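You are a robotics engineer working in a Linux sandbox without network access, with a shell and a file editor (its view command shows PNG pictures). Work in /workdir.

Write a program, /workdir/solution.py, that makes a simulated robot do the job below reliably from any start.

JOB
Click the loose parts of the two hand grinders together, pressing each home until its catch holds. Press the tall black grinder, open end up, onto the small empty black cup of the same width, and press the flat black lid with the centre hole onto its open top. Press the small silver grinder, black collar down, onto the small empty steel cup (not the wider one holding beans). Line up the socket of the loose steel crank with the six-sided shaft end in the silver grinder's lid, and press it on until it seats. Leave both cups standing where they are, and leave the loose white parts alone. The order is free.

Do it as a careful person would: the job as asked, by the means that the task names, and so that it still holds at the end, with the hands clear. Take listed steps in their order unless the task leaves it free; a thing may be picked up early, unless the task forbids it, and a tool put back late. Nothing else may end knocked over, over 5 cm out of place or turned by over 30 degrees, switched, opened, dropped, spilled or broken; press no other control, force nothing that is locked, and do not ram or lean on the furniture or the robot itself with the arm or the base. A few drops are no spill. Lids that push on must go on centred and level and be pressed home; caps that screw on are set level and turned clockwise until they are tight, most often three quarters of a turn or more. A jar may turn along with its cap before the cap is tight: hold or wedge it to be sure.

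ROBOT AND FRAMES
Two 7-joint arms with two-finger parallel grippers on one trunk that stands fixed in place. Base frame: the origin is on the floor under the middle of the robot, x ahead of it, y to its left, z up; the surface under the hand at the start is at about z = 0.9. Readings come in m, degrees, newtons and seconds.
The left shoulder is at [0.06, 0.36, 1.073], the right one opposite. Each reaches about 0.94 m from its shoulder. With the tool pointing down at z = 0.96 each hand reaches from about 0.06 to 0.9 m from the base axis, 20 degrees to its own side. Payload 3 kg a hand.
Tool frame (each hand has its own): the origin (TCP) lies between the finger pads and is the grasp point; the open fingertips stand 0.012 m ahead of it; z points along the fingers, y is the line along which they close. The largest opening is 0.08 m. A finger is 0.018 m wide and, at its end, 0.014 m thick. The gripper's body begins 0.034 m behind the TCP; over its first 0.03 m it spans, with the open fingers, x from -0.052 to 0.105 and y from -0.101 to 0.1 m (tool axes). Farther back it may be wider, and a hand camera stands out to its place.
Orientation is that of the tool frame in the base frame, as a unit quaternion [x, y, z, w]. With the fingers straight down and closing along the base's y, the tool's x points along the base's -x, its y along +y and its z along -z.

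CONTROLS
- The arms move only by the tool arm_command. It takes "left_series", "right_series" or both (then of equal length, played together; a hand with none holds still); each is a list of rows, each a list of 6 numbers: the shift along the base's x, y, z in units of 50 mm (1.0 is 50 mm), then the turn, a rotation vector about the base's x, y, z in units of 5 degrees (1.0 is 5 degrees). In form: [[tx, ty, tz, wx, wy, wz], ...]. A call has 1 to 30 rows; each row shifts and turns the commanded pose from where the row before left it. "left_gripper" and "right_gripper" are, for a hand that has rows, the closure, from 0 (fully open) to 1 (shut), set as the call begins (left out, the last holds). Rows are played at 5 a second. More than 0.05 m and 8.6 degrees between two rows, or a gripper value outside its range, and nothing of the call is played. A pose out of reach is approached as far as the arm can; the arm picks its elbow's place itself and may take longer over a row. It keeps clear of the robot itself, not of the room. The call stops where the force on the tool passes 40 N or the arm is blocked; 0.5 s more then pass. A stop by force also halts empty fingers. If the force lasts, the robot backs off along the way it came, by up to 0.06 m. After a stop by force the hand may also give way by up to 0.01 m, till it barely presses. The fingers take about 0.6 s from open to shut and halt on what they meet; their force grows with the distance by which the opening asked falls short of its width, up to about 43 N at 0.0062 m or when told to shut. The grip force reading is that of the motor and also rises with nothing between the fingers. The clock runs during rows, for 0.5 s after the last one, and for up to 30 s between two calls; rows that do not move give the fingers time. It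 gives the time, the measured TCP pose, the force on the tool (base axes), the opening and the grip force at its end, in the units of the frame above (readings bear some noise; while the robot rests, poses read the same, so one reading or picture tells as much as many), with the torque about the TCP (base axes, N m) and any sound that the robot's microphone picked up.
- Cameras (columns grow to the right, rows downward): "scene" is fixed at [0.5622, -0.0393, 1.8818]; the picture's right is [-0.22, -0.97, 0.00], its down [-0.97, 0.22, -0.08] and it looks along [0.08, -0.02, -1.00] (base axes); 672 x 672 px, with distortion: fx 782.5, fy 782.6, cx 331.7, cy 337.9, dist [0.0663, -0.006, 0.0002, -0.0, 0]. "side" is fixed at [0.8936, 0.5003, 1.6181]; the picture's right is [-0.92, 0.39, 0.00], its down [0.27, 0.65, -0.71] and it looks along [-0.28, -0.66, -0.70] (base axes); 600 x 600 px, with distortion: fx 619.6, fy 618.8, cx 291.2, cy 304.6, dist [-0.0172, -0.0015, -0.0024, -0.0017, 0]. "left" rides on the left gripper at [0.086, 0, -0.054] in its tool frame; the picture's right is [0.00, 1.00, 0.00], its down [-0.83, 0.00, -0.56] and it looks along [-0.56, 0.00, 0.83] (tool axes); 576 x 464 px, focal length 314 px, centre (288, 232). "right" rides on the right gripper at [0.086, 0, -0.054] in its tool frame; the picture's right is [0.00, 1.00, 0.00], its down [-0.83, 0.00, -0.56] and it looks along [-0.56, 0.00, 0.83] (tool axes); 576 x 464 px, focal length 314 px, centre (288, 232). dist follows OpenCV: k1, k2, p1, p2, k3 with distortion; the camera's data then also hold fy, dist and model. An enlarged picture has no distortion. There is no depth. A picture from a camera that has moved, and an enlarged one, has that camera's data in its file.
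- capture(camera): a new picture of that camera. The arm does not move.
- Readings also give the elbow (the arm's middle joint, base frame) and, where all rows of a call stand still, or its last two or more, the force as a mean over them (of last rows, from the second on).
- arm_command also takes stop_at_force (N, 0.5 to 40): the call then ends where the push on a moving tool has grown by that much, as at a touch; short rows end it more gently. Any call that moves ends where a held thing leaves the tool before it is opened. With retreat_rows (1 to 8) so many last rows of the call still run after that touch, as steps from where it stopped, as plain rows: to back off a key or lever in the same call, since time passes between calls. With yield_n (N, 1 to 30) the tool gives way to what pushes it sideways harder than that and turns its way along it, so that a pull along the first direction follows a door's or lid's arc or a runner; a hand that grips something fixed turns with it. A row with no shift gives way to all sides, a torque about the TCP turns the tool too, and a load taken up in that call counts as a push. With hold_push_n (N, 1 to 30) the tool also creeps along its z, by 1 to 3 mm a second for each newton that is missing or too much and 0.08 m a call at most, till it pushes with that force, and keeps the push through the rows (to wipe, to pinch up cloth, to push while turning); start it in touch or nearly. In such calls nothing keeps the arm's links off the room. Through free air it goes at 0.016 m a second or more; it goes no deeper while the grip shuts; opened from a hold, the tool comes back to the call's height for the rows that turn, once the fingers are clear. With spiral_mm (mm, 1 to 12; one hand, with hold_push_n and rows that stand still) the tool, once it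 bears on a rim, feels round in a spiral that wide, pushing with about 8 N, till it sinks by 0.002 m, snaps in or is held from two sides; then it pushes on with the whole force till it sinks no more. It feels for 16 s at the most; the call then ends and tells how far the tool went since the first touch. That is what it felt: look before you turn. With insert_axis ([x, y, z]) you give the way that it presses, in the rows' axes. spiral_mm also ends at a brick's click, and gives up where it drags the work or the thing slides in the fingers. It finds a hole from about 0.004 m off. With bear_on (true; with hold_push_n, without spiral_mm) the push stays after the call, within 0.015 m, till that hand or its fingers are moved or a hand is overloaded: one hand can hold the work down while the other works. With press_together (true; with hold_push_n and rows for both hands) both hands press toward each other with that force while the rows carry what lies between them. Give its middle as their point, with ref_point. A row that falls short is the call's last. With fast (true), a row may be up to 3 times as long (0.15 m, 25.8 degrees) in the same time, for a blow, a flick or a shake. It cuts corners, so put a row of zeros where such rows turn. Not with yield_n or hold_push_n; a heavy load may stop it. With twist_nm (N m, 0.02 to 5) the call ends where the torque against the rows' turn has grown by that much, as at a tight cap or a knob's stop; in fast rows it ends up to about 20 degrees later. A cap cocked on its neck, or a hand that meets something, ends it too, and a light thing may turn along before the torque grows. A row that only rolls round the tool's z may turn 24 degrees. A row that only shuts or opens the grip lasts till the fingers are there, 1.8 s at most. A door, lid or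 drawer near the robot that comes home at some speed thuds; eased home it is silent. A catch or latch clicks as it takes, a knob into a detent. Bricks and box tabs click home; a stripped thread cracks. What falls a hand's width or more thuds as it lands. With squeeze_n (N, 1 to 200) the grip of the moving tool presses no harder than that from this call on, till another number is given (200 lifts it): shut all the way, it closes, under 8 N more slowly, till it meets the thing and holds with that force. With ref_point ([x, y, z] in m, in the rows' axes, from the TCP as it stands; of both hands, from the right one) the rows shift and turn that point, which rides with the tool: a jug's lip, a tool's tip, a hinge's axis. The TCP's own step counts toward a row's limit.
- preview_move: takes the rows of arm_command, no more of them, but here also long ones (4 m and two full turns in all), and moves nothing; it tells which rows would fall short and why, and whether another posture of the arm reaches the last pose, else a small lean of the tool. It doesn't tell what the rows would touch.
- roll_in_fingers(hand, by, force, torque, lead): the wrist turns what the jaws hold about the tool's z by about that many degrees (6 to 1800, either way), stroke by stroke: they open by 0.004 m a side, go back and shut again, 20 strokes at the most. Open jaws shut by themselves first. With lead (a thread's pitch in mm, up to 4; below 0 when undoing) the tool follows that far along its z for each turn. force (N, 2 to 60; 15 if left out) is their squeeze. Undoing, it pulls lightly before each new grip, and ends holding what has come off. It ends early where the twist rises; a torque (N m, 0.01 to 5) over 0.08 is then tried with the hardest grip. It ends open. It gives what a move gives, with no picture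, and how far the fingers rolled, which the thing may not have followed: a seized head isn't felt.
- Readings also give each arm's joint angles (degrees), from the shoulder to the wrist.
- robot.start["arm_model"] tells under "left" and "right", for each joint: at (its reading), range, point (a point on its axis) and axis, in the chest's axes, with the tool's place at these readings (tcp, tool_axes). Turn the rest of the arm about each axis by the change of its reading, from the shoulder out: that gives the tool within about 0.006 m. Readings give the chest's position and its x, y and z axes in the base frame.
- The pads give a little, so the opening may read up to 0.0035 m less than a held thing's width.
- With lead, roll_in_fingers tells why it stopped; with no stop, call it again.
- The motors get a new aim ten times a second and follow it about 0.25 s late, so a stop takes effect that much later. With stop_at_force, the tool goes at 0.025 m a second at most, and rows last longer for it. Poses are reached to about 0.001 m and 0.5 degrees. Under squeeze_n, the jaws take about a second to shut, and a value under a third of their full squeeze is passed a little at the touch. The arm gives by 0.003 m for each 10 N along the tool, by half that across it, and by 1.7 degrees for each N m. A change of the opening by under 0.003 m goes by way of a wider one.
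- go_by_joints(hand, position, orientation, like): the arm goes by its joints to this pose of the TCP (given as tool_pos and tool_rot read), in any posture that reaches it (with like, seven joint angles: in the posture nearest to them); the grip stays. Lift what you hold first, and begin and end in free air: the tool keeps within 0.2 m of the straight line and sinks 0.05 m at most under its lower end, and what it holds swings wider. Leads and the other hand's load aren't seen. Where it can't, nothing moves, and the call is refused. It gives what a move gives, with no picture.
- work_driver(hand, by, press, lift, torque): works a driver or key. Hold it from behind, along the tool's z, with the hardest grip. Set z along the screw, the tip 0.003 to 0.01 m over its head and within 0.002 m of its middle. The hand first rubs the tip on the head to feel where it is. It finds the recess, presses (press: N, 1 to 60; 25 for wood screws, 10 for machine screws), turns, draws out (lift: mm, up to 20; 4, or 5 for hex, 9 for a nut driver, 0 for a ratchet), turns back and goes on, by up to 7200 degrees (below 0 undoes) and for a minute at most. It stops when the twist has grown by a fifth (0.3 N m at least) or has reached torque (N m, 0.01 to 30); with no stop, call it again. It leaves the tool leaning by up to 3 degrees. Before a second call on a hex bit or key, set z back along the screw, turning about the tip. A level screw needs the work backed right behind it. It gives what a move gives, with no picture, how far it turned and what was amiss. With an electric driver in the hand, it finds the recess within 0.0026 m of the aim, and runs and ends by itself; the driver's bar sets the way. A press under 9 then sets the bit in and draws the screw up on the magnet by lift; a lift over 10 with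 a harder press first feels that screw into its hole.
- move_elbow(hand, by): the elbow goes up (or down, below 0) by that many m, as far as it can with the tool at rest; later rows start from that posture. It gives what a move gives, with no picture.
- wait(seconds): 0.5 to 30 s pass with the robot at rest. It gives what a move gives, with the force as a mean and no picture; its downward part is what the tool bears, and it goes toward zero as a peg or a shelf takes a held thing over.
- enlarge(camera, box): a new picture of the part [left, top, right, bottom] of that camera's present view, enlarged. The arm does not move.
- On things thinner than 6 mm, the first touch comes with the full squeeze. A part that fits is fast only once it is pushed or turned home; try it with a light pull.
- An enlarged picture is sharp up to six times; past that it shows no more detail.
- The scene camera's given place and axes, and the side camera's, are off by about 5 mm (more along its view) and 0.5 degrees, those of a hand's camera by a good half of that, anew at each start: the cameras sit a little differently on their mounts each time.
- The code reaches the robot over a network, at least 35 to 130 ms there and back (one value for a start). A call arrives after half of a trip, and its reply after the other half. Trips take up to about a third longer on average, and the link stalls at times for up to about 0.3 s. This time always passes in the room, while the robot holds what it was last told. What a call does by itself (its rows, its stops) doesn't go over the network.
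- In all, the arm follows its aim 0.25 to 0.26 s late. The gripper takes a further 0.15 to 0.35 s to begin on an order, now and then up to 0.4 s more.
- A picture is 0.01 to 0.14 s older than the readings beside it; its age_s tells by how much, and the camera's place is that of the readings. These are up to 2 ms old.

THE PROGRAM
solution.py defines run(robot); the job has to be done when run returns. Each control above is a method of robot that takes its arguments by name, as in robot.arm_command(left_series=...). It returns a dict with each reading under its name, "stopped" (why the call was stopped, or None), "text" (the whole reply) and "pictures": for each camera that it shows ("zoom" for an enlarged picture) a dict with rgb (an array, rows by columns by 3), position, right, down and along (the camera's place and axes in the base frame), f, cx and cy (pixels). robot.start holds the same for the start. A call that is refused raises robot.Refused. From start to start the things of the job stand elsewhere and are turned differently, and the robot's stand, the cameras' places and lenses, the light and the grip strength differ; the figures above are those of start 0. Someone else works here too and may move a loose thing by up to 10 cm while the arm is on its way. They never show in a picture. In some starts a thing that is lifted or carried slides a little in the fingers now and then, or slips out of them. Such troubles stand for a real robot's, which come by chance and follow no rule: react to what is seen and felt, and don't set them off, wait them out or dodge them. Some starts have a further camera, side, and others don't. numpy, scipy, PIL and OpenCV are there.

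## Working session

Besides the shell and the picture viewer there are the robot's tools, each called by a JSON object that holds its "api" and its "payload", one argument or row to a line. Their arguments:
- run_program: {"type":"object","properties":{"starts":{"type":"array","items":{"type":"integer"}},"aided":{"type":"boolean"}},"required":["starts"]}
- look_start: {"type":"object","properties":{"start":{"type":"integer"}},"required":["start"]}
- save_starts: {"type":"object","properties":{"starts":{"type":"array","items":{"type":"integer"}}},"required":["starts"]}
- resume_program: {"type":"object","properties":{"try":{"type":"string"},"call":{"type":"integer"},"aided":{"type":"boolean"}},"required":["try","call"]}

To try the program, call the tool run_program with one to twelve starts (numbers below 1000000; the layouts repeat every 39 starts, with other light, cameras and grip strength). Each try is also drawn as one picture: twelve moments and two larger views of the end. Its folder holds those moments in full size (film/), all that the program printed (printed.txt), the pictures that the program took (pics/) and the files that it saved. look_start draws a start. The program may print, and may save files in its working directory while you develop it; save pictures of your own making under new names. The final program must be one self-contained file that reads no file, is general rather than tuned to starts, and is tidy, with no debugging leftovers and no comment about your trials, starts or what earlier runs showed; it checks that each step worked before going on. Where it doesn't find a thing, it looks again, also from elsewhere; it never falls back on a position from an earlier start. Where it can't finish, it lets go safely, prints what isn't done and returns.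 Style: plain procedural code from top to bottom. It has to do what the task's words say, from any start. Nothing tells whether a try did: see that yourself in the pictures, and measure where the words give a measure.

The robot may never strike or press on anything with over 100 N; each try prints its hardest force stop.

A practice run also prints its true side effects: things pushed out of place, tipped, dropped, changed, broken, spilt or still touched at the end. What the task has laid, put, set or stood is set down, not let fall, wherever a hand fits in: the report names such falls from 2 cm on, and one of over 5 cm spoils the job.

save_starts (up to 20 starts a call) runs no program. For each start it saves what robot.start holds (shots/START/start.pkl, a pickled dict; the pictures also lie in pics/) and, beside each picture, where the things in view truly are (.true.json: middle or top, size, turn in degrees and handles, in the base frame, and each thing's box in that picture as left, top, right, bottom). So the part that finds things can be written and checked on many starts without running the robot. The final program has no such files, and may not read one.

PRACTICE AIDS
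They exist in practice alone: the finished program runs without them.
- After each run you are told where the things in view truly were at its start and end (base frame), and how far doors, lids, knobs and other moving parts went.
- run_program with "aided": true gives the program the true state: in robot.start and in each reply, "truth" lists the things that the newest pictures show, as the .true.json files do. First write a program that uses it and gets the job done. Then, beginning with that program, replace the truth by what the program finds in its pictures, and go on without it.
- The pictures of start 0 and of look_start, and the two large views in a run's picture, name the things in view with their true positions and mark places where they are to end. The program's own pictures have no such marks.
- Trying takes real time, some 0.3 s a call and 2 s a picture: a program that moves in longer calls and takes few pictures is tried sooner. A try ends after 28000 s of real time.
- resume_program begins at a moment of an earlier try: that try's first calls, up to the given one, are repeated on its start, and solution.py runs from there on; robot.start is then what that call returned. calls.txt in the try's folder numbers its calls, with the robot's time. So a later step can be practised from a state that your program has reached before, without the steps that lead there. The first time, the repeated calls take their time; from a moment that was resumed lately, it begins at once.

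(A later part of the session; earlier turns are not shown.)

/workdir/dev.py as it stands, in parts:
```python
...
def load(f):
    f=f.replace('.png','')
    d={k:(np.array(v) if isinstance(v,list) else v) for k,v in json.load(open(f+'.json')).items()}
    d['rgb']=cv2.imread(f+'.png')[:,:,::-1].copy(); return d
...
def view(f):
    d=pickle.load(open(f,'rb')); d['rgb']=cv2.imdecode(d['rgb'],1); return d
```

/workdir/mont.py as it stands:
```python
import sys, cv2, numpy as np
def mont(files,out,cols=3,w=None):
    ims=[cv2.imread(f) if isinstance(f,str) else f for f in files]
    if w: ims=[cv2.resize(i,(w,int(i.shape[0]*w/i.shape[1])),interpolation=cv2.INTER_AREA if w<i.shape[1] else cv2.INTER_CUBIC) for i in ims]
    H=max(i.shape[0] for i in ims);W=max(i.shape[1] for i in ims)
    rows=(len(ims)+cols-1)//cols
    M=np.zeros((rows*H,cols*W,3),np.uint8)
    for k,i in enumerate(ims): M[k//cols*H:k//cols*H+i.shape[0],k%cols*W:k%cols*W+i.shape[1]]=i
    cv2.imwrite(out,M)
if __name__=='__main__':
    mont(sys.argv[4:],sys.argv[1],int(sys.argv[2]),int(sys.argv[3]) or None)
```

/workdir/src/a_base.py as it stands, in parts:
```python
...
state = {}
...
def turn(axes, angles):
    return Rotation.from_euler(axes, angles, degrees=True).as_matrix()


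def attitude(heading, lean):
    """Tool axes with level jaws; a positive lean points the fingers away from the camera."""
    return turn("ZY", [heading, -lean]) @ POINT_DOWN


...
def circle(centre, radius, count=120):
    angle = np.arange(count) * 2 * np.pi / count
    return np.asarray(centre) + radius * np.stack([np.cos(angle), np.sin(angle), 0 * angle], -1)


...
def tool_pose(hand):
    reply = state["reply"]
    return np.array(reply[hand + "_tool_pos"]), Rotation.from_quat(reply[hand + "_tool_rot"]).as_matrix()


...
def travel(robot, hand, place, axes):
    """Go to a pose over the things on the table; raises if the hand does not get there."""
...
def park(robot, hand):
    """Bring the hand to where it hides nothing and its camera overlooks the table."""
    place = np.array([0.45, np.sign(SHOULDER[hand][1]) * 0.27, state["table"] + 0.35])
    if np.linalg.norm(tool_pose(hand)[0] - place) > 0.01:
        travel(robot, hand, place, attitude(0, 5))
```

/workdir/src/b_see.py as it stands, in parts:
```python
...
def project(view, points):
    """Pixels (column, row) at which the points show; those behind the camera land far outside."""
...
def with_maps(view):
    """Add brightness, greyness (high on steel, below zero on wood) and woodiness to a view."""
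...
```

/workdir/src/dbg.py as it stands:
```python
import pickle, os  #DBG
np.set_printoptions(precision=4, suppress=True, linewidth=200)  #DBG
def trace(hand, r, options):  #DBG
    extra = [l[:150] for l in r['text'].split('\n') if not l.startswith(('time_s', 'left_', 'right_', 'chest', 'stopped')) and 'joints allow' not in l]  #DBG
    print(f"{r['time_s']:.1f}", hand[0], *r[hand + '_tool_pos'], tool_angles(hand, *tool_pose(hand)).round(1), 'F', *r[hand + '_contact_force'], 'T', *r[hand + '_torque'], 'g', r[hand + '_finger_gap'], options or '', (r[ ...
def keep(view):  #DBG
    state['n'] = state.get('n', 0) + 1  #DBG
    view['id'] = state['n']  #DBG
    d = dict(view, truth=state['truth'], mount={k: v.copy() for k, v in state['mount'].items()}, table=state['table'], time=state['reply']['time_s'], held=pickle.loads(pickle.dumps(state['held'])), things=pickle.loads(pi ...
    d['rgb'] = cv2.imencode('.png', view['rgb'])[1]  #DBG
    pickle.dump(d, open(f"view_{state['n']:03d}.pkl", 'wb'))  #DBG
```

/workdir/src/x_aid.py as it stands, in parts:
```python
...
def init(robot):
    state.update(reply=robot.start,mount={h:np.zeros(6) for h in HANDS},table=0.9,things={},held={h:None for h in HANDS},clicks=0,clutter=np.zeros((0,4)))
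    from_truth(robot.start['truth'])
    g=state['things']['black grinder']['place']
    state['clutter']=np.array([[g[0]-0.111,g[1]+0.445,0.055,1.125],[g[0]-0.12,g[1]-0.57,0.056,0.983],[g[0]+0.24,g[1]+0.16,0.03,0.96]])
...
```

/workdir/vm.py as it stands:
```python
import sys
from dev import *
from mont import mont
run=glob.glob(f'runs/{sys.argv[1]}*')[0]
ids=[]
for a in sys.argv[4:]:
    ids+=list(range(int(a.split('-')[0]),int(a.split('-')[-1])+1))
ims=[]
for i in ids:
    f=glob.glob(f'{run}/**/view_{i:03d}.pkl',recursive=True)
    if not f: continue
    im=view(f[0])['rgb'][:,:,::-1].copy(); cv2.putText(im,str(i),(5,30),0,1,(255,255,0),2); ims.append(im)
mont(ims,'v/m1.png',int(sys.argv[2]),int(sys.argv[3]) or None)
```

```bash
cd /workdir; cat > src/x_t1.py <<'EOF'
def run(robot):
    init(robot)
    hand='right'
    park(robot,'left')
    travel(robot,hand,np.array([0.72,-0.1,1.15]),attitude(0,5))
    log=[]
    p0,A0=tool_pose(hand); cmd=np.zeros(3)
    def go(tag,rows,**o):
        nonlocal cmd
        rows=[np.r_[np.array(r)/1000,0,0,0] for r in rows]
        series=[[float(v) for v in np.r_[r[:3]/0.05,r[3:]/5]] for r in rows]
        r=robot.arm_command(right_series=series,**o); state['reply']=r
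        cmd=cmd+sum(x[:3] for x in rows)*1000
        p,A=tool_pose(hand)
        e=(p-p0)*1000-cmd; w=Rotation.from_matrix(A@A0.T).as_rotvec(degrees=True)
        print(tag,cmd.round(1),'err',e.round(1),w.round(2),r['right_joint angles'],round(r['time_s'],1))
    for k in range(3): go('zero',[[0,0,0]])
    for ax in (1,0,2):
        for s in (1,-1):
            for k in range(10):
                d=[0,0,0]; d[ax]=0.3*s; go('step',[d])
    for k in range(8): go('down2',[[0,0,-2]])
    for k in range(4): go('up4',[[0,0,4]]); go('dn4',[[0,0,-4]])
    for k in range(4): go('up4dn4',[[0,0,2],[0,0,2],[0,0,0],[0,0,-2],[0,0,-2]])
    rng=np.random.default_rng(0)
    for k in range(8):
        go('jump',[rng.normal(0,8,3)])
        pts=[np.zeros(3)]+[3*0.75**i*np.array([np.cos(i*2.2),np.sin(i*2.2),np.cos(i*1.3)]) for i in range(10)]+[np.zeros(3)]
        go('dither',np.diff(pts,axis=0))
    for k in range(3): go('zero',[[0,0,0]]*5)
EOF
cd src; cat a_base.py b_see.py dbg.py x_aid.py x_t1.py > ../solution.py
```

```text
(no output)
```

{"api": "run_program", "payload": {
  "starts": [0],
  "aided": true
}}

```text
start 0: the program ran to its end; ended at 103 s after 104 calls; force stops 0; side effects: none; picture: runs/008_start0/film.png
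truly, at the start (base frame, m): tall grinder catch cup middle [0.684, 0.136, 0.926], turned -163.0 degrees; tall coffee grinder middle [0.81, -0.04, 0.973], turned 90.0 degrees; small grinder catch cup middle [0.723, -0.033, 0.926], turned 100.0 degrees; small grinder hex drive middle [0.79, -0.3, 0.998], turned 90.0 degrees; plunger middle [0.699, 0.405, 1.023], turned 110.0 degrees; coffee press middle [0.69, 0.43, 0.986], turned 110.0 degrees; tall grinder lid middle [0.77, 0.23, 0.906], turned 90.0 degrees; small grinder lid middle [0.79, -0.3, 1.0], turned 90.0 degrees; small grinder crank handle middle [0.66, -0.181, 0.902], turned 90.0 degrees; small grinder crank knob middle [0.66, -0.13, 0.923], turned to -0.0 degrees (shut 0.0, open 360.0); small coffee grinder middle [0.79, -0.3, 0.961], turned 90.0 degrees; tall grinder shaft middle [0.81, -0.04, 0.957], turned to -0.0 degrees (shut 0.0, open 360.0); tall grinder ring burr middle [0.81, -0.04, 0.918], turned 90.0 degrees; kitchen scale middle [0.99, 0.31, 0.909], turned 90.0 degrees
truly, at the end (base frame, m): tall grinder catch cup middle [0.684, 0.136, 0.926], turned -163.0 degrees; tall coffee grinder middle [0.81, -0.04, 0.973], turned 90.0 degrees; small grinder catch cup middle [0.723, -0.033, 0.926], turned 100.0 degrees; small grinder hex drive middle [0.79, -0.3, 0.998], turned 90.0 degrees; tall grinder shaft middle [0.81, -0.04, 0.957], turned to -0.0 degrees (shut 0.0, open 360.0); small grinder crank knob middle [0.66, -0.13, 0.923], turned to -0.0 degrees (shut 0.0, open 360.0); small grinder crank handle middle [0.66, -0.181, 0.902], turned 90.0 degrees; tall grinder ring burr middle [0.81, -0.04, 0.918], turned 90.0 degrees; small grinder lid middle [0.79, -0.3, 1.0], turned 90.0 degrees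; small coffee grinder middle [0.79, -0.3, 0.961], turned 90.0 degrees; small grinder ring burr middle [0.943, -0.146, 0.907], turned -12.0 degrees; small grinder cone burr middle [0.943, -0.146, 0.908], turned 110.0 degrees; small grinder click washer middle [0.925, -0.192, 0.902], turned 105.0 degrees; plunger middle [0.699, 0.405, 1.023], turned 110.0 degrees; small grinder adjustment nut middle [0.955, -0.212, 0.903], turned 130.0 degrees; coffee press middle [0.69, 0.43, 0.986], turned 110.0 degrees
truly, parts that move: small grinder crank knob turns from 0 (shut) to 360 (open) degrees: -0 at the start, -0 to -0 on the way, -0 at the end; tall grinder shaft turns from 0 (shut) to 360 (open) degrees: -0 at the start, -0 to -0 on the way, -0 at the end
0. -16.] err [0.1 0.1 0.3] [ 0.11 -0.    0.  ] [15.4, 26.3, 8.8, 74.1, -6.0, 75.4, 24.6] 65.7
up4dn4 [ -0.  -0. -16.] err [ 0.1  0.2 -0.1] [ 0.11 -0.    0.  ] [15.4, 26.3, 8.8, 74.1, -6.0, 75.4, 24.6] 67.2
up4dn4 [ -0.  -0. -16.] err [-0.1  0.1 -0.1] [ 0.11 -0.    0.  ] [15.4, 26.3, 8.8, 74.2, -6.0, 75.4, 24.6] 68.8
up4dn4 [ -0.  -0. -16.] err [-0.2  0.1  0.1] [ 0.11 -0.    0.  ] [15.4, 26.3, 8.8, 74.2, -6.0, 75.4, 24.6] 70.3
jump [  1.   -1.1 -10.9] err [-0.3 -0.6 -0.5] [0.   0.11 0.  ] [15.4, 26.4, 8.8, 73.3, -5.9, 76.2, 24.4] 71.0
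dither [  1.   -1.1 -10.9] err [ 0.4 -0.2 -0.3] [0. 0. 0.] [15.4, 26.6, 8.7, 73.0, -5.9, 76.3, 24.4] 73.8
jump [ 1.8 -5.3 -8. ] err [-0.3  0.2  0.6] [ 0.11 -0.    0.  ] [15.2, 26.3, 8.7, 72.9, -5.8, 76.6, 24.1] 74.5
dither [ 1.8 -5.3 -8. ] err [-0.2 -0.4 -0.2] [ 0.11 -0.    0.  ] [15.1, 26.3, 8.6, 73.1, -5.8, 76.5, 24.0] 77.3
jump [ 12.3   2.2 -13.6] err [-0.1 -0.7  0. ] [0.   0.11 0.  ] [15.7, 29.3, 8.6, 69.0, -6.2, 77.5, 24.3] 78.2
dither [ 12.3   2.2 -13.6] err [-0.4 -0.2  0.1] [ 0.11 -0.    0.  ] [15.8, 29.3, 8.6, 69.1, -6.2, 77.4, 24.3] 80.9
jump [  2.2  -2.8 -13.3] err [ 0.7 -0.1 -1. ] [0.   0.11 0.  ] [15.3, 26.7, 8.6, 73.2, -5.9, 75.9, 24.2] 81.7
dither [  2.2  -2.8 -13.3] err [-0.5 -0.   0.4] [0. 0. 0.] [15.4, 26.5, 8.6, 73.3, -5.9, 76.0, 24.3] 84.4
jump [-16.4  -4.5 -23.3] err [-0.3 -0.9 -0. ] [0. 0. 0.] [15.1, 22.3, 8.8, 81.3, -5.5, 72.2, 24.7] 85.2
dither [-16.4  -4.5 -23.3] err [ 0.4 -0.1  0.1] [0. 0. 0.] [15.1, 22.5, 8.8, 80.9, -5.5, 72.4, 24.7] 87.9
jump [-22.3  -8.9 -25.8] err [-0.4 -0.2 -0.1] [ 0.11 -0.    0.  ] [14.8, 20.8, 8.8, 83.9, -5.2, 71.1, 24.5] 88.7
dither [-22.3  -8.9 -25.8] err [-0.1  0.1  1. ] [ 0.11 -0.    0.  ] [14.8, 20.9, 8.8, 83.5, -5.3, 71.3, 24.5] 91.4
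jump [-19.   -0.5 -26.8] err [ 0.4 -0.9  0.3] [ 0.    0.   -0.11] [15.4, 22.3, 8.9, 81.7, -5.6, 71.8, 25.2] 92.2
dither [-19.   -0.5 -26.8] err [ 0.  -0.3  1.2] [0. 0. 0.] [15.4, 22.3, 8.9, 81.6, -5.5, 71.9, 25.2] 94.9
jump [ -8.1  -5.8 -24. ] err [-0.5  0.   1.5] [ 0.11 -0.    0.  ] [15.0, 23.9, 8.6, 78.7, -5.5, 73.1, 24.3] 95.7
dither [ -8.1  -5.8 -24. ] err [-0.4 -0.5  0.2] [0. 0. 0.] [15.0, 23.9, 8.6, 78.9, -5.6, 73.0, 24.3] 98.4
zero [ -8.1  -5.8 -24. ] err [-0.4 -0.5  0.2] [0. 0. 0.] [15.0, 23.9, 8.6, 78.9, -5.6, 73.0, 24.3] 100.0
zero [ -8.1  -5.8 -24. ] err [-0.4 -0.5  0.2] [0. 0. 0.] [15.0, 23.9, 8.6, 78.9, -5.6, 73.0, 24.3] 101.5
zero [ -8.1  -5.8 -24. ] err [-0.4 -0.5  0.2] [0. 0. 0.] [15.0, 23.9, 8.6, 78.9, -5.6, 73.0, 24.3] 103.2
```

```bash
cd /workdir; sed -n '3,88p' runs/008_start0/printed.txt | cut -c1-75
```

```text
zero [0. 0. 0.] err [ 0.  -0.3 -0.1] [ 0.11 -0.    0.  ] [15.5, 26.5, 8.9, 
zero [0. 0. 0.] err [ 0.  -0.2 -0.2] [0. 0. 0.] [15.5, 26.5, 8.9, 71.5, -6.
zero [0. 0. 0.] err [ 0.  -0.2 -0.2] [0. 0. 0.] [15.5, 26.5, 8.9, 71.5, -6.
step [0.  0.3 0. ] err [ 0.2  0.5 -0.2] [0.   0.11 0.  ] [15.6, 26.6, 8.9, 
step [0.  0.6 0. ] err [ 0.2  0.2 -0.1] [0. 0. 0.] [15.5, 26.6, 8.9, 71.3, 
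step [0.  0.9 0. ] err [ 0.2 -0.1 -0.1] [0. 0. 0.] [15.5, 26.6, 8.9, 71.3, 
step [0.  1.2 0. ] err [ 0.2 -0.4 -0.1] [0. 0. 0.] [15.5, 26.6, 8.9, 71.3, 
step [0.  1.5 0. ] err [ 0.2 -0.7 -0.1] [0. 0. 0.] [15.5, 26.6, 8.9, 71.3, 
step [0.  1.8 0. ] err [ 0.5 -0.2 -0.3] [0. 0. 0.] [15.6, 26.8, 8.9, 71.1, 
step [0.  2.1 0. ] err [ 0.5 -0.6 -0.2] [0. 0. 0.] [15.6, 26.8, 8.9, 71.1, 
step [0.  2.4 0. ] err [ 0.5 -0.9 -0.2] [0. 0. 0.] [15.6, 26.8, 8.9, 71.1, 
step [0.  2.7 0. ] err [-0.2 -0.2 -0.3] [0. 0. 0.] [15.7, 26.7, 9.0, 71.2, 
step [0. 3. 0.] err [ 0.3 -0.1 -0.3] [0. 0. 0.] [15.7, 26.9, 9.0, 71.0, -6.
step [0.  2.7 0. ] err [ 0.3  0.2 -0.4] [0. 0. 0.] [15.7, 26.9, 9.0, 71.0, 
step [0.  2.4 0. ] err [ 0.3  0.5 -0.4] [0. 0. 0.] [15.7, 26.9, 9.0, 71.0, 
step [0.  2.1 0. ] err [ 0.1 -0.3 -0.3] [ 0.11 -0.    0.  ] [15.6, 26.7, 9.
step [0.  1.8 0. ] err [ 0.2  0.1 -0.4] [0. 0. 0.] [15.7, 26.7, 9.0, 71.2, 
step [0.  1.5 0. ] err [-0.3 -0.4 -0.5] [0. 0. 0.] [15.6, 26.6, 8.9, 71.5, 
step [0.  1.2 0. ] err [-0.3 -0.1 -0.5] [ 0.11 -0.    0.  ] [15.6, 26.6, 8.
step [0.  0.9 0. ] err [-0.3  0.2 -0.5] [0. 0. 0.] [15.6, 26.6, 8.9, 71.4, 
step [0.  0.6 0. ] err [ 0.9  0.1 -0.5] [0.   0.11 0.  ] [15.6, 26.8, 8.9, 
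step [0.  0.3 0. ] err [ 0.8  0.4 -0.4] [0. 0. 0.] [15.6, 26.8, 8.9, 71.1, 
step [ 0. -0.  0.] err [ 0.4 -0.3 -0.2] [ 0.11 -0.    0.  ] [15.5, 26.6, 8.
step [ 0.3 -0.   0. ] err [ 0.2 -0.2 -0.3] [0. 0. 0.] [15.5, 26.6, 8.9, 71.
step [ 0.6 -0.   0. ] err [-0.1 -0.2 -0.4] [0. 0. 0.] [15.5, 26.6, 8.9, 71.
step [ 0.9 -0.   0. ] err [-0.4 -0.2 -0.3] [0. 0. 0.] [15.5, 26.6, 8.9, 71.
step [ 1.2 -0.   0. ] err [ 0.2 -0.4 -0.6] [0. 0. 0.] [15.5, 26.8, 8.9, 71.
step [ 1.5 -0.   0. ] err [-0.1 -0.4 -0.5] [0. 0. 0.] [15.5, 26.8, 8.9, 71.
step [ 1.8 -0.   0. ] err [-0.4 -0.4 -0.5] [0. 0. 0.] [15.5, 26.8, 8.9, 71.
step [ 2.1 -0.   0. ] err [ 0.4 -0.8 -0.4] [ 0.11 -0.    0.  ] [15.5, 27.0,
step [ 2.4 -0.   0. ] err [ 0.1 -0.8 -0.4] [0. 0. 0.] [15.5, 27.0, 8.9, 70.
step [ 2.7 -0.   0. ] err [-0.2 -0.8 -0.4] [ 0.11 -0.    0.  ] [15.5, 27.0,
step [ 3. -0.  0.] err [-0.5 -0.8 -0.5] [0. 0. 0.] [15.5, 27.0, 8.9, 70.7, 
step [ 2.7 -0.   0. ] err [-0.2 -0.8 -0.5] [0. 0. 0.] [15.5, 27.0, 8.9, 70.
step [ 2.4 -0.   0. ] err [ 0.1 -0.8 -0.5] [0. 0. 0.] [15.5, 27.0, 8.9, 70.
step [ 2.1 -0.   0. ] err [ 0.4 -0.8 -0.5] [0. 0. 0.] [15.5, 27.0, 8.9, 70.
step [ 1.8 -0.   0. ] err [-0.4 -0.5 -0.4] [0. 0. 0.] [15.5, 26.8, 8.9, 71.
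step [ 1.5 -0.   0. ] err [-0.1 -0.6 -0.3] [0. 0. 0.] [15.5, 26.8, 8.9, 71.
step [ 1.2 -0.   0. ] err [ 0.2 -0.6 -0.3] [0. 0. 0.] [15.5, 26.8, 8.9, 71.
step [ 0.9 -0.   0. ] err [ 0.5 -0.6 -0.3] [ 0.11 -0.    0.  ] [15.5, 26.8,
step [ 0.6 -0.   0. ] err [-0.4 -0.1 -0.3] [ 0.11 -0.    0.  ] [15.5, 26.6,
step [ 0.3 -0.   0. ] err [-0.1 -0.1 -0.4] [0. 0. 0.] [15.5, 26.6, 8.9, 71.
step [-0. -0.  0.] err [ 0.3 -0.2 -0.4] [0. 0. 0.] [15.5, 26.6, 8.9, 71.4, 
step [-0.  -0.   0.3] err [ 0.2 -0.1 -0.7] [0. 0. 0.] [15.5, 26.6, 8.9, 71.
step [-0.  -0.   0.6] err [ 0.4 -0.4 -0.1] [ 0.11 -0.    0.  ] [15.5, 26.6,
step [-0.  -0.   0.9] err [ 0.4 -0.3 -0.6] [0. 0. 0.] [15.5, 26.6, 8.9, 71.
step [-0.  -0.   1.2] err [ 0.4 -0.4 -0.8] [0. 0. 0.] [15.5, 26.6, 8.9, 71.
step [-0.  -0.   1.5] err [ 0.3 -0.4  0.2] [ 0.11 -0.    0.  ] [15.5, 26.6,
step [-0.  -0.   1.8] err [ 0.3 -0.4 -0.4] [0. 0. 0.] [15.5, 26.7, 8.9, 71.
step [-0.  -0.   2.1] err [ 0.3 -0.4 -0.6] [0. 0. 0.] [15.5, 26.6, 8.9, 71.
step [-0.  -0.   2.4] err [ 0.3 -0.2  0.3] [ 0.11 -0.    0.  ] [15.5, 26.7,
step [-0.  -0.   2.7] err [ 0.2 -0.3 -0.3] [0. 0. 0.] [15.5, 26.7, 8.9, 70.
step [-0. -0.  3.] err [ 0.2 -0.3 -0.5] [ 0.11 -0.    0.  ] [15.5, 26.7, 8.
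step [-0.  -0.   2.7] err [ 0.2 -0.3 -0.2] [ 0.11 -0.    0.  ] [15.5, 26.7,
step [-0.  -0.   2.4] err [ 0.2 -0.3  0.1] [0. 0. 0.] [15.5, 26.7, 8.9, 70.
step [-0.  -0.   2.1] err [ 0.5 -0.3 -0.9] [0.   0.11 0.  ] [15.5, 26.7, 8.
step [-0.  -0.   1.8] err [ 0.5 -0.3 -0.4] [ 0.11 -0.    0.  ] [15.5, 26.6,
step [-0.  -0.   1.5] err [ 0.5 -0.3 -0.1] [0. 0. 0.] [15.5, 26.6, 8.9, 71.
step [-0.  -0.   1.2] err [ 0.5 -0.3 -0.9] [0.   0.11 0.  ] [15.5, 26.6, 8.
step [-0.  -0.   0.9] err [ 0.5 -0.3 -0.4] [ 0.11 -0.    0.  ] [15.5, 26.6,
step [-0.  -0.   0.6] err [ 0.5 -0.3 -0.2] [0. 0. 0.] [15.5, 26.6, 8.9, 71.
step [-0.  -0.   0.3] err [ 0.5 -0.3  0.1] [0. 0. 0.] [15.5, 26.6, 8.9, 71.
step [-0. -0. -0.] err [ 0.5 -0.3  0.4] [0. 0. 0.] [15.5, 26.6, 8.9, 71.2, 
down2 [-0. -0. -2.] err [ 0.6  0.  -0.3] [ 0.11 -0.    0.  ] [15.5, 26.6, 8
down2 [-0. -0. -4.] err [ 0.3 -0.2 -0.1] [ 0.11 -0.    0.  ] [15.5, 26.5, 8
down2 [-0. -0. -6.] err [ 0.4 -0.2 -0.1] [0. 0. 0.] [15.4, 26.5, 8.9, 72.4,
down2 [-0. -0. -8.] err [ 0.2 -0.2 -0.3] [0.   0.11 0.  ] [15.4, 26.5, 8.9,
down2 [ -0.  -0. -10.] err [ 0.4 -0.4 -0.1] [0.   0.11 0.  ] [15.4, 26.5, 8
down2 [ -0.  -0. -12.] err [ 0.5 -0.4 -0.1] [0. 0. 0.] [15.4, 26.4, 8.9, 73
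down2 [ -0.  -0. -14.] err [ 0.4 -0.3  0. ] [ 0.11 -0.    0.  ] [15.4, 26.4
down2 [ -0.  -0. -16.] err [ 0.5 -0.4  0. ] [ 0.11 -0.    0.  ] [15.4, 26.4
up4 [ -0.  -0. -12.] err [ 0.3 -0.6 -0.5] [0.   0.11 0.  ] [15.4, 26.4, 8.9
dn4 [ -0.  -0. -16.] err [ 0.2 -0.5  0.1] [ 0.11 -0.    0.  ] [15.4, 26.3, 
up4 [ -0.  -0. -12.] err [ 0.  -0.7 -0.6] [0.   0.11 0.  ] [15.4, 26.3, 8.8
dn4 [ -0.  -0. -16.] err [ 0.2 -0.5 -0.3] [ 0.11 -0.    0.  ] [15.4, 26.3, 
up4 [ -0.  -0. -12.] err [-0.2 -0.8 -0.2] [0.   0.11 0.  ] [15.4, 26.3, 8.8
dn4 [ -0.  -0. -16.] err [ 0.1 -0.4 -0.3] [ 0.11 -0.    0.  ] [15.4, 26.3, 
up4 [ -0.  -0. -12.] err [-0.1 -0.4 -0.6] [0.   0.11 0.  ] [15.4, 26.3, 8.8
dn4 [ -0.  -0. -16.] err [ 0.1 -0.2 -0.1] [ 0.11 -0.    0.  ] [15.4, 26.3, 
up4dn4 [ -0.  -0. -16.] err [0.1 0.1 0.3] [ 0.11 -0.    0.  ] [15.4, 26.3, 
up4dn4 [ -0.  -0. -16.] err [ 0.1  0.2 -0.1] [ 0.11 -0.    0.  ] [15.4, 26.
up4dn4 [ -0.  -0. -16.] err [-0.1  0.1 -0.1] [ 0.11 -0.    0.  ] [15.4, 26.
up4dn4 [ -0.  -0. -16.] err [-0.2  0.1  0.1] [ 0.11 -0.    0.  ] [15.4, 26.
jump [  1.   -1.1 -10.9] err [-0.3 -0.6 -0.5] [0.   0.11 0.  ] [15.4, 26.4,
dither [  1.   -1.1 -10.9] err [ 0.4 -0.2 -0.3] [0. 0. 0.] [15.4, 26.6, 8.7
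jump [ 1.8 -5.3 -8. ] err [-0.3  0.2  0.6] [ 0.11 -0.    0.  ] [15.2, 26.3,
```

```bash
cd /workdir; python3 vm.py 007 3 576 54 55 58 60 61 62
```

```text
(no output)
```

View /workdir/v/m1.png

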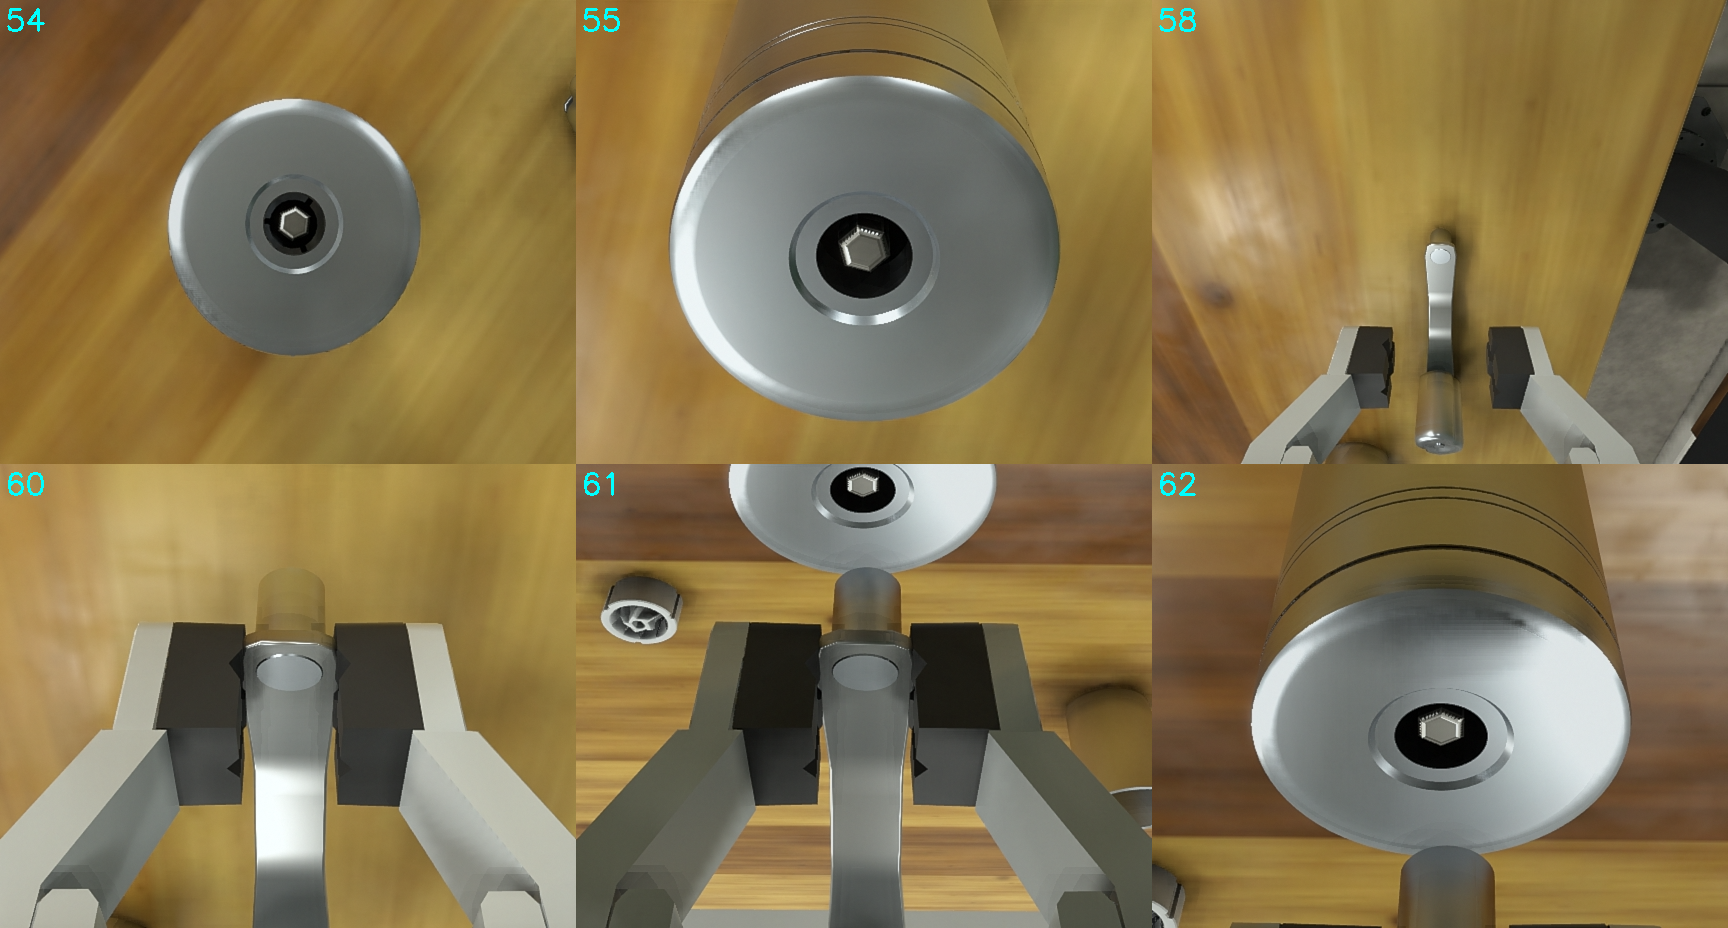

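```bash
cd /workdir; python3 - <<'EOF'
from dev import *
for f in sorted(glob.glob('runs/007_start0/view_*.pkl')):
    d=view(f); h=d['held'].get(d['hand']) if d['hand'] else None
    if h: print(d['id'],h['name'],round(d['f']),end=' | ')
EOF
python3 vm.py 007 3 576 26 27 28 37 38 39 48 49 50
```

```text
23 black grinder 412 | 24 black grinder 412 | 25 black grinder 412 | 26 black grinder 1111 | 27 black grinder 412 | 35 silver grinder 544 | 36 silver grinder 544 | 37 silver grinder 544 | 38 silver grinder 1310 | 39 silver grinder 544 | 47 lid 626 | 48 lid 626 | 49 lid 626 | 50 lid 998 | 51 lid 626 | 59 crank 697 | 60 crank 697 | 61 crank 697 | 62 crank 988 | 63 crank 697 | 
```

View /workdir/v/m1.png

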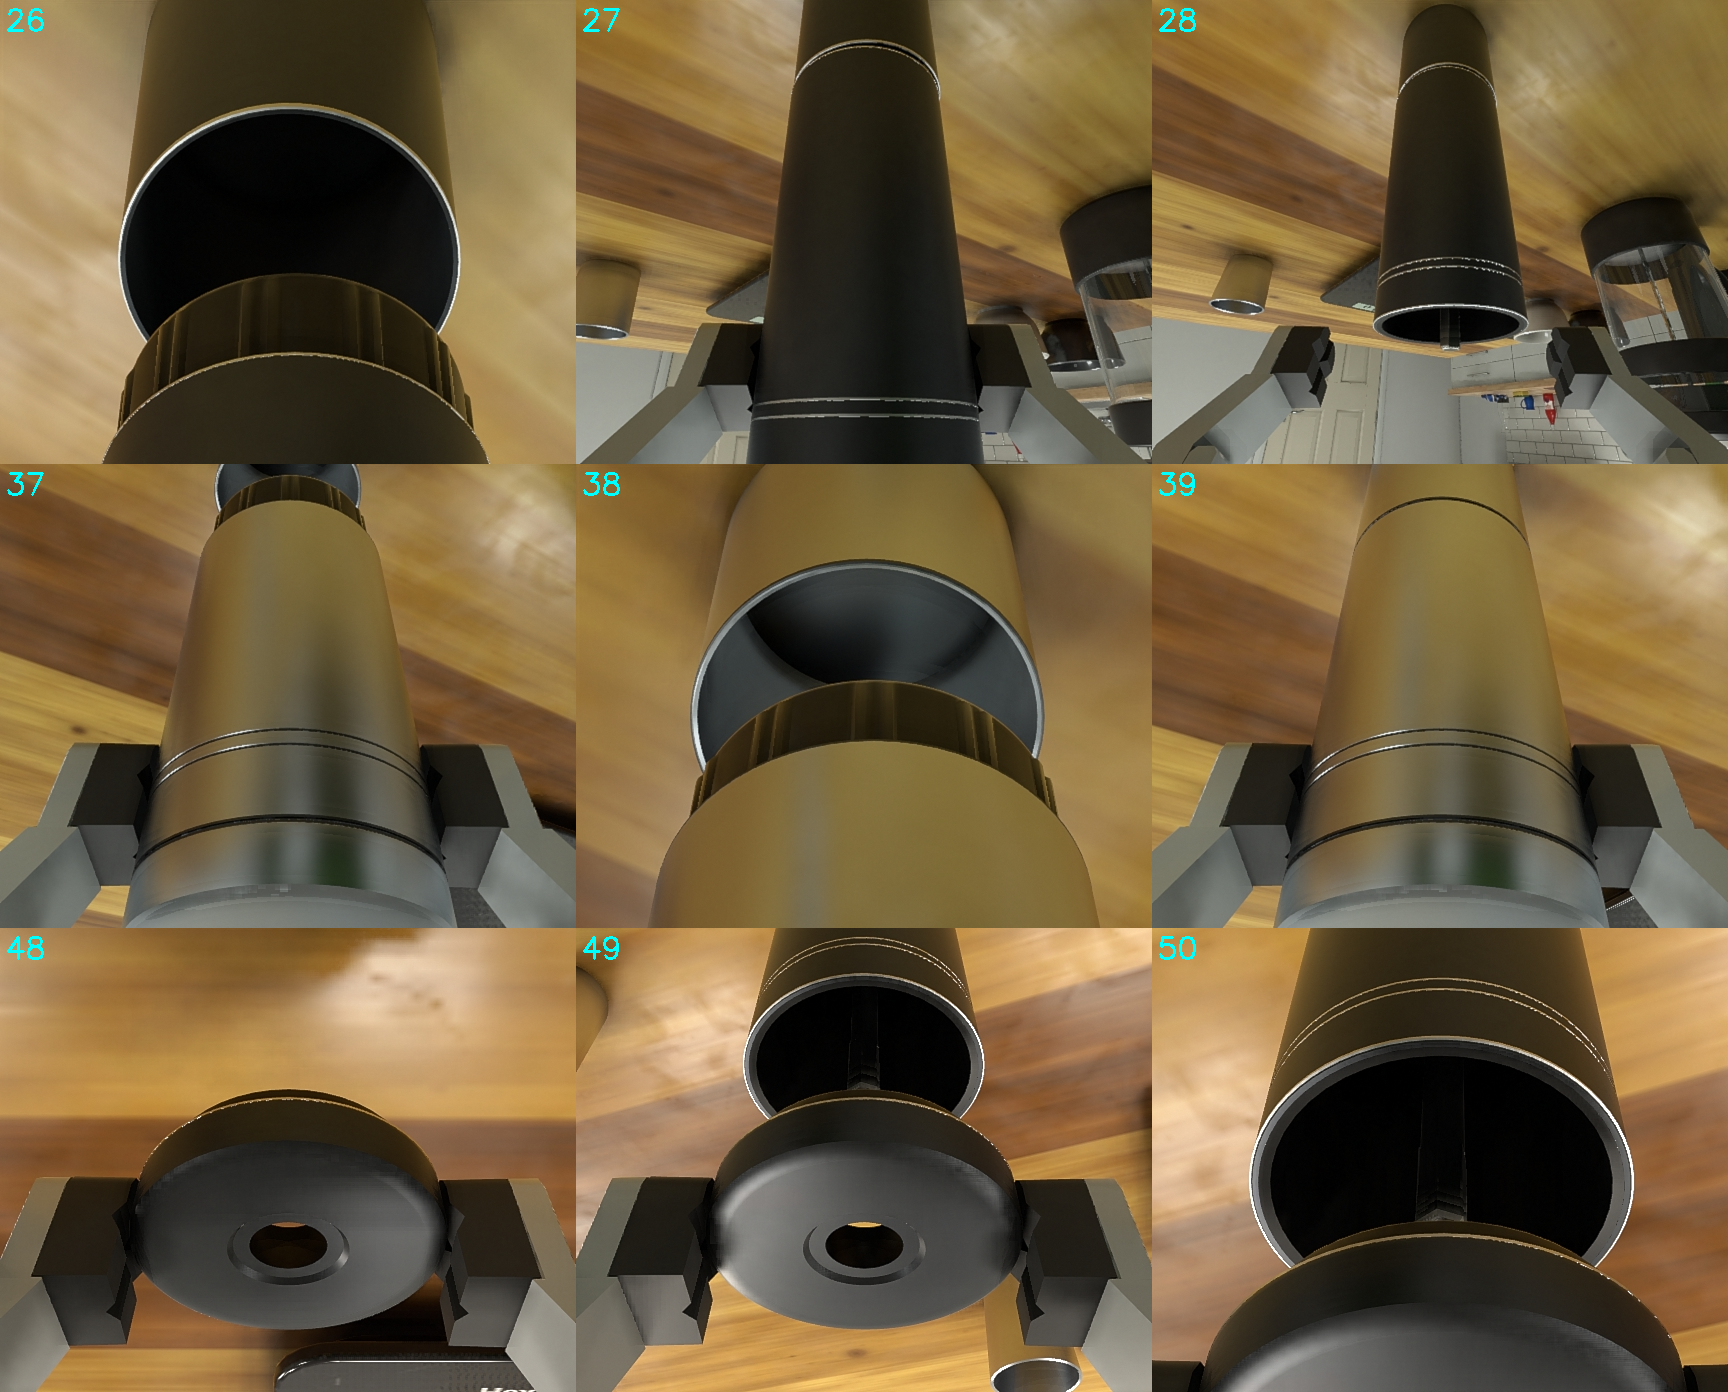

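```bash
cd /workdir; cat > dv.py <<'EOF'
# loads the current sources into this namespace for offline work
import sys, glob, pickle, json, os
for _f in ('a_base','b_see','c_find','d_work'):
    if os.path.exists(f'/workdir/src/{_f}.py'): exec(''.join(l for l in open(f'/workdir/src/{_f}.py') if '#DBG' not in l or (os.environ.get('V') and 'print' in l)))
np.set_printoptions(precision=4,suppress=True,linewidth=200)
from mont import mont
def rundir(run): return glob.glob(f'/workdir/runs/{run}*')[0]
def getv(run,i=None):
    f=run if i is None else f'{rundir(run)}/view_{i:03d}.pkl'
    d=pickle.load(open(f,'rb')); d['rgb']=cv2.imdecode(d['rgb'],1)
    state.update(mount=d['mount'],table=d['table'],things=d['things'],held=d['held'])
    return with_maps(d)
def tru(d,name):
    for t in d['truth'] or []:
        if t['name']==name: return t
def oview(d,O,U,V,ur,vr,s=12,tick=5):
    u=np.arange(ur[0]*s,ur[1]*s)/s/1000; v=np.arange(vr[1]*s,vr[0]*s,-1)/s/1000
    P=np.array(O)+u[None,:,None]*np.array(U)+v[:,None,None]*np.array(V)
    uv=project(d,P).astype(np.float32)
    im=cv2.remap(d['rgb'][:,:,::-1].copy(),uv[...,0],uv[...,1],cv2.INTER_CUBIC)
    for a in range(ur[0],ur[1]):
        if a%tick==0:
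            cv2.putText(im,str(a),((a-ur[0])*s-8,12),0,.4,(255,0,0))
            for b in range(vr[0],vr[1]):
                if b%tick==0: cv2.circle(im,((a-ur[0])*s,(vr[1]-b)*s),1,(0,0,255),-1)
    for b in range(vr[0],vr[1]):
        if b%tick==0: cv2.putText(im,str(b),(0,(vr[1]-b)*s+4),0,.4,(255,0,0))
    return im
def draw(d,pts=(),pix=(),k=1):
    im=cv2.resize(d['rgb'][:,:,::-1].copy(),None,fx=k,fy=k,interpolation=cv2.INTER_CUBIC)
    for q,c in [(project(d,p),(255,0,255)) for p in pts]+[(p,(0,255,0)) for p in pix]:
        for u in np.reshape(q,(-1,2)):
            if np.isfinite(u).all() and np.abs(u).max()<1e4: cv2.circle(im,tuple(((u+.5)*k*16-8).astype(int).tolist()),16,c,-1,cv2.LINE_AA,4)
    cv2.putText(im,str(d.get('id')),(5,25),0,.8,(255,255,0),2)
    return im
EOF
python3 - <<'EOF'
from dv import *
A=turn('ZY',[90,11.4]); O=np.array([0.66,-0.2275,0.9152])
ims=[]
for i in (56,57):
    d=getv('007',i); print(tru(d,'small grinder crank handle'))
    ims.append(oview(d,O-0.0004*A[:,2],A[:,0],A[:,1],(-12,100),(-12,12),14))
    ims.append(oview(d,O+0.0073*A[:,2],A[:,0],A[:,1],(-12,100),(-12,12),14))
mont(ims,'v/m1.png',1)
EOF
```

```text
{'name': 'small grinder crank handle', 'centre': [0.66, -0.181, 0.902], 'size': [0.111, 0.017, 0.022], 'yaw': 90.0, 'tilt': 11, 'foot_top_z': [0.88, 0.924]}
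{'name': 'small grinder crank handle', 'centre': [0.66, -0.181, 0.902], 'size': [0.111, 0.017, 0.022], 'yaw': 90.0, 'tilt': 11, 'foot_top_z': [0.88, 0.924]}
```

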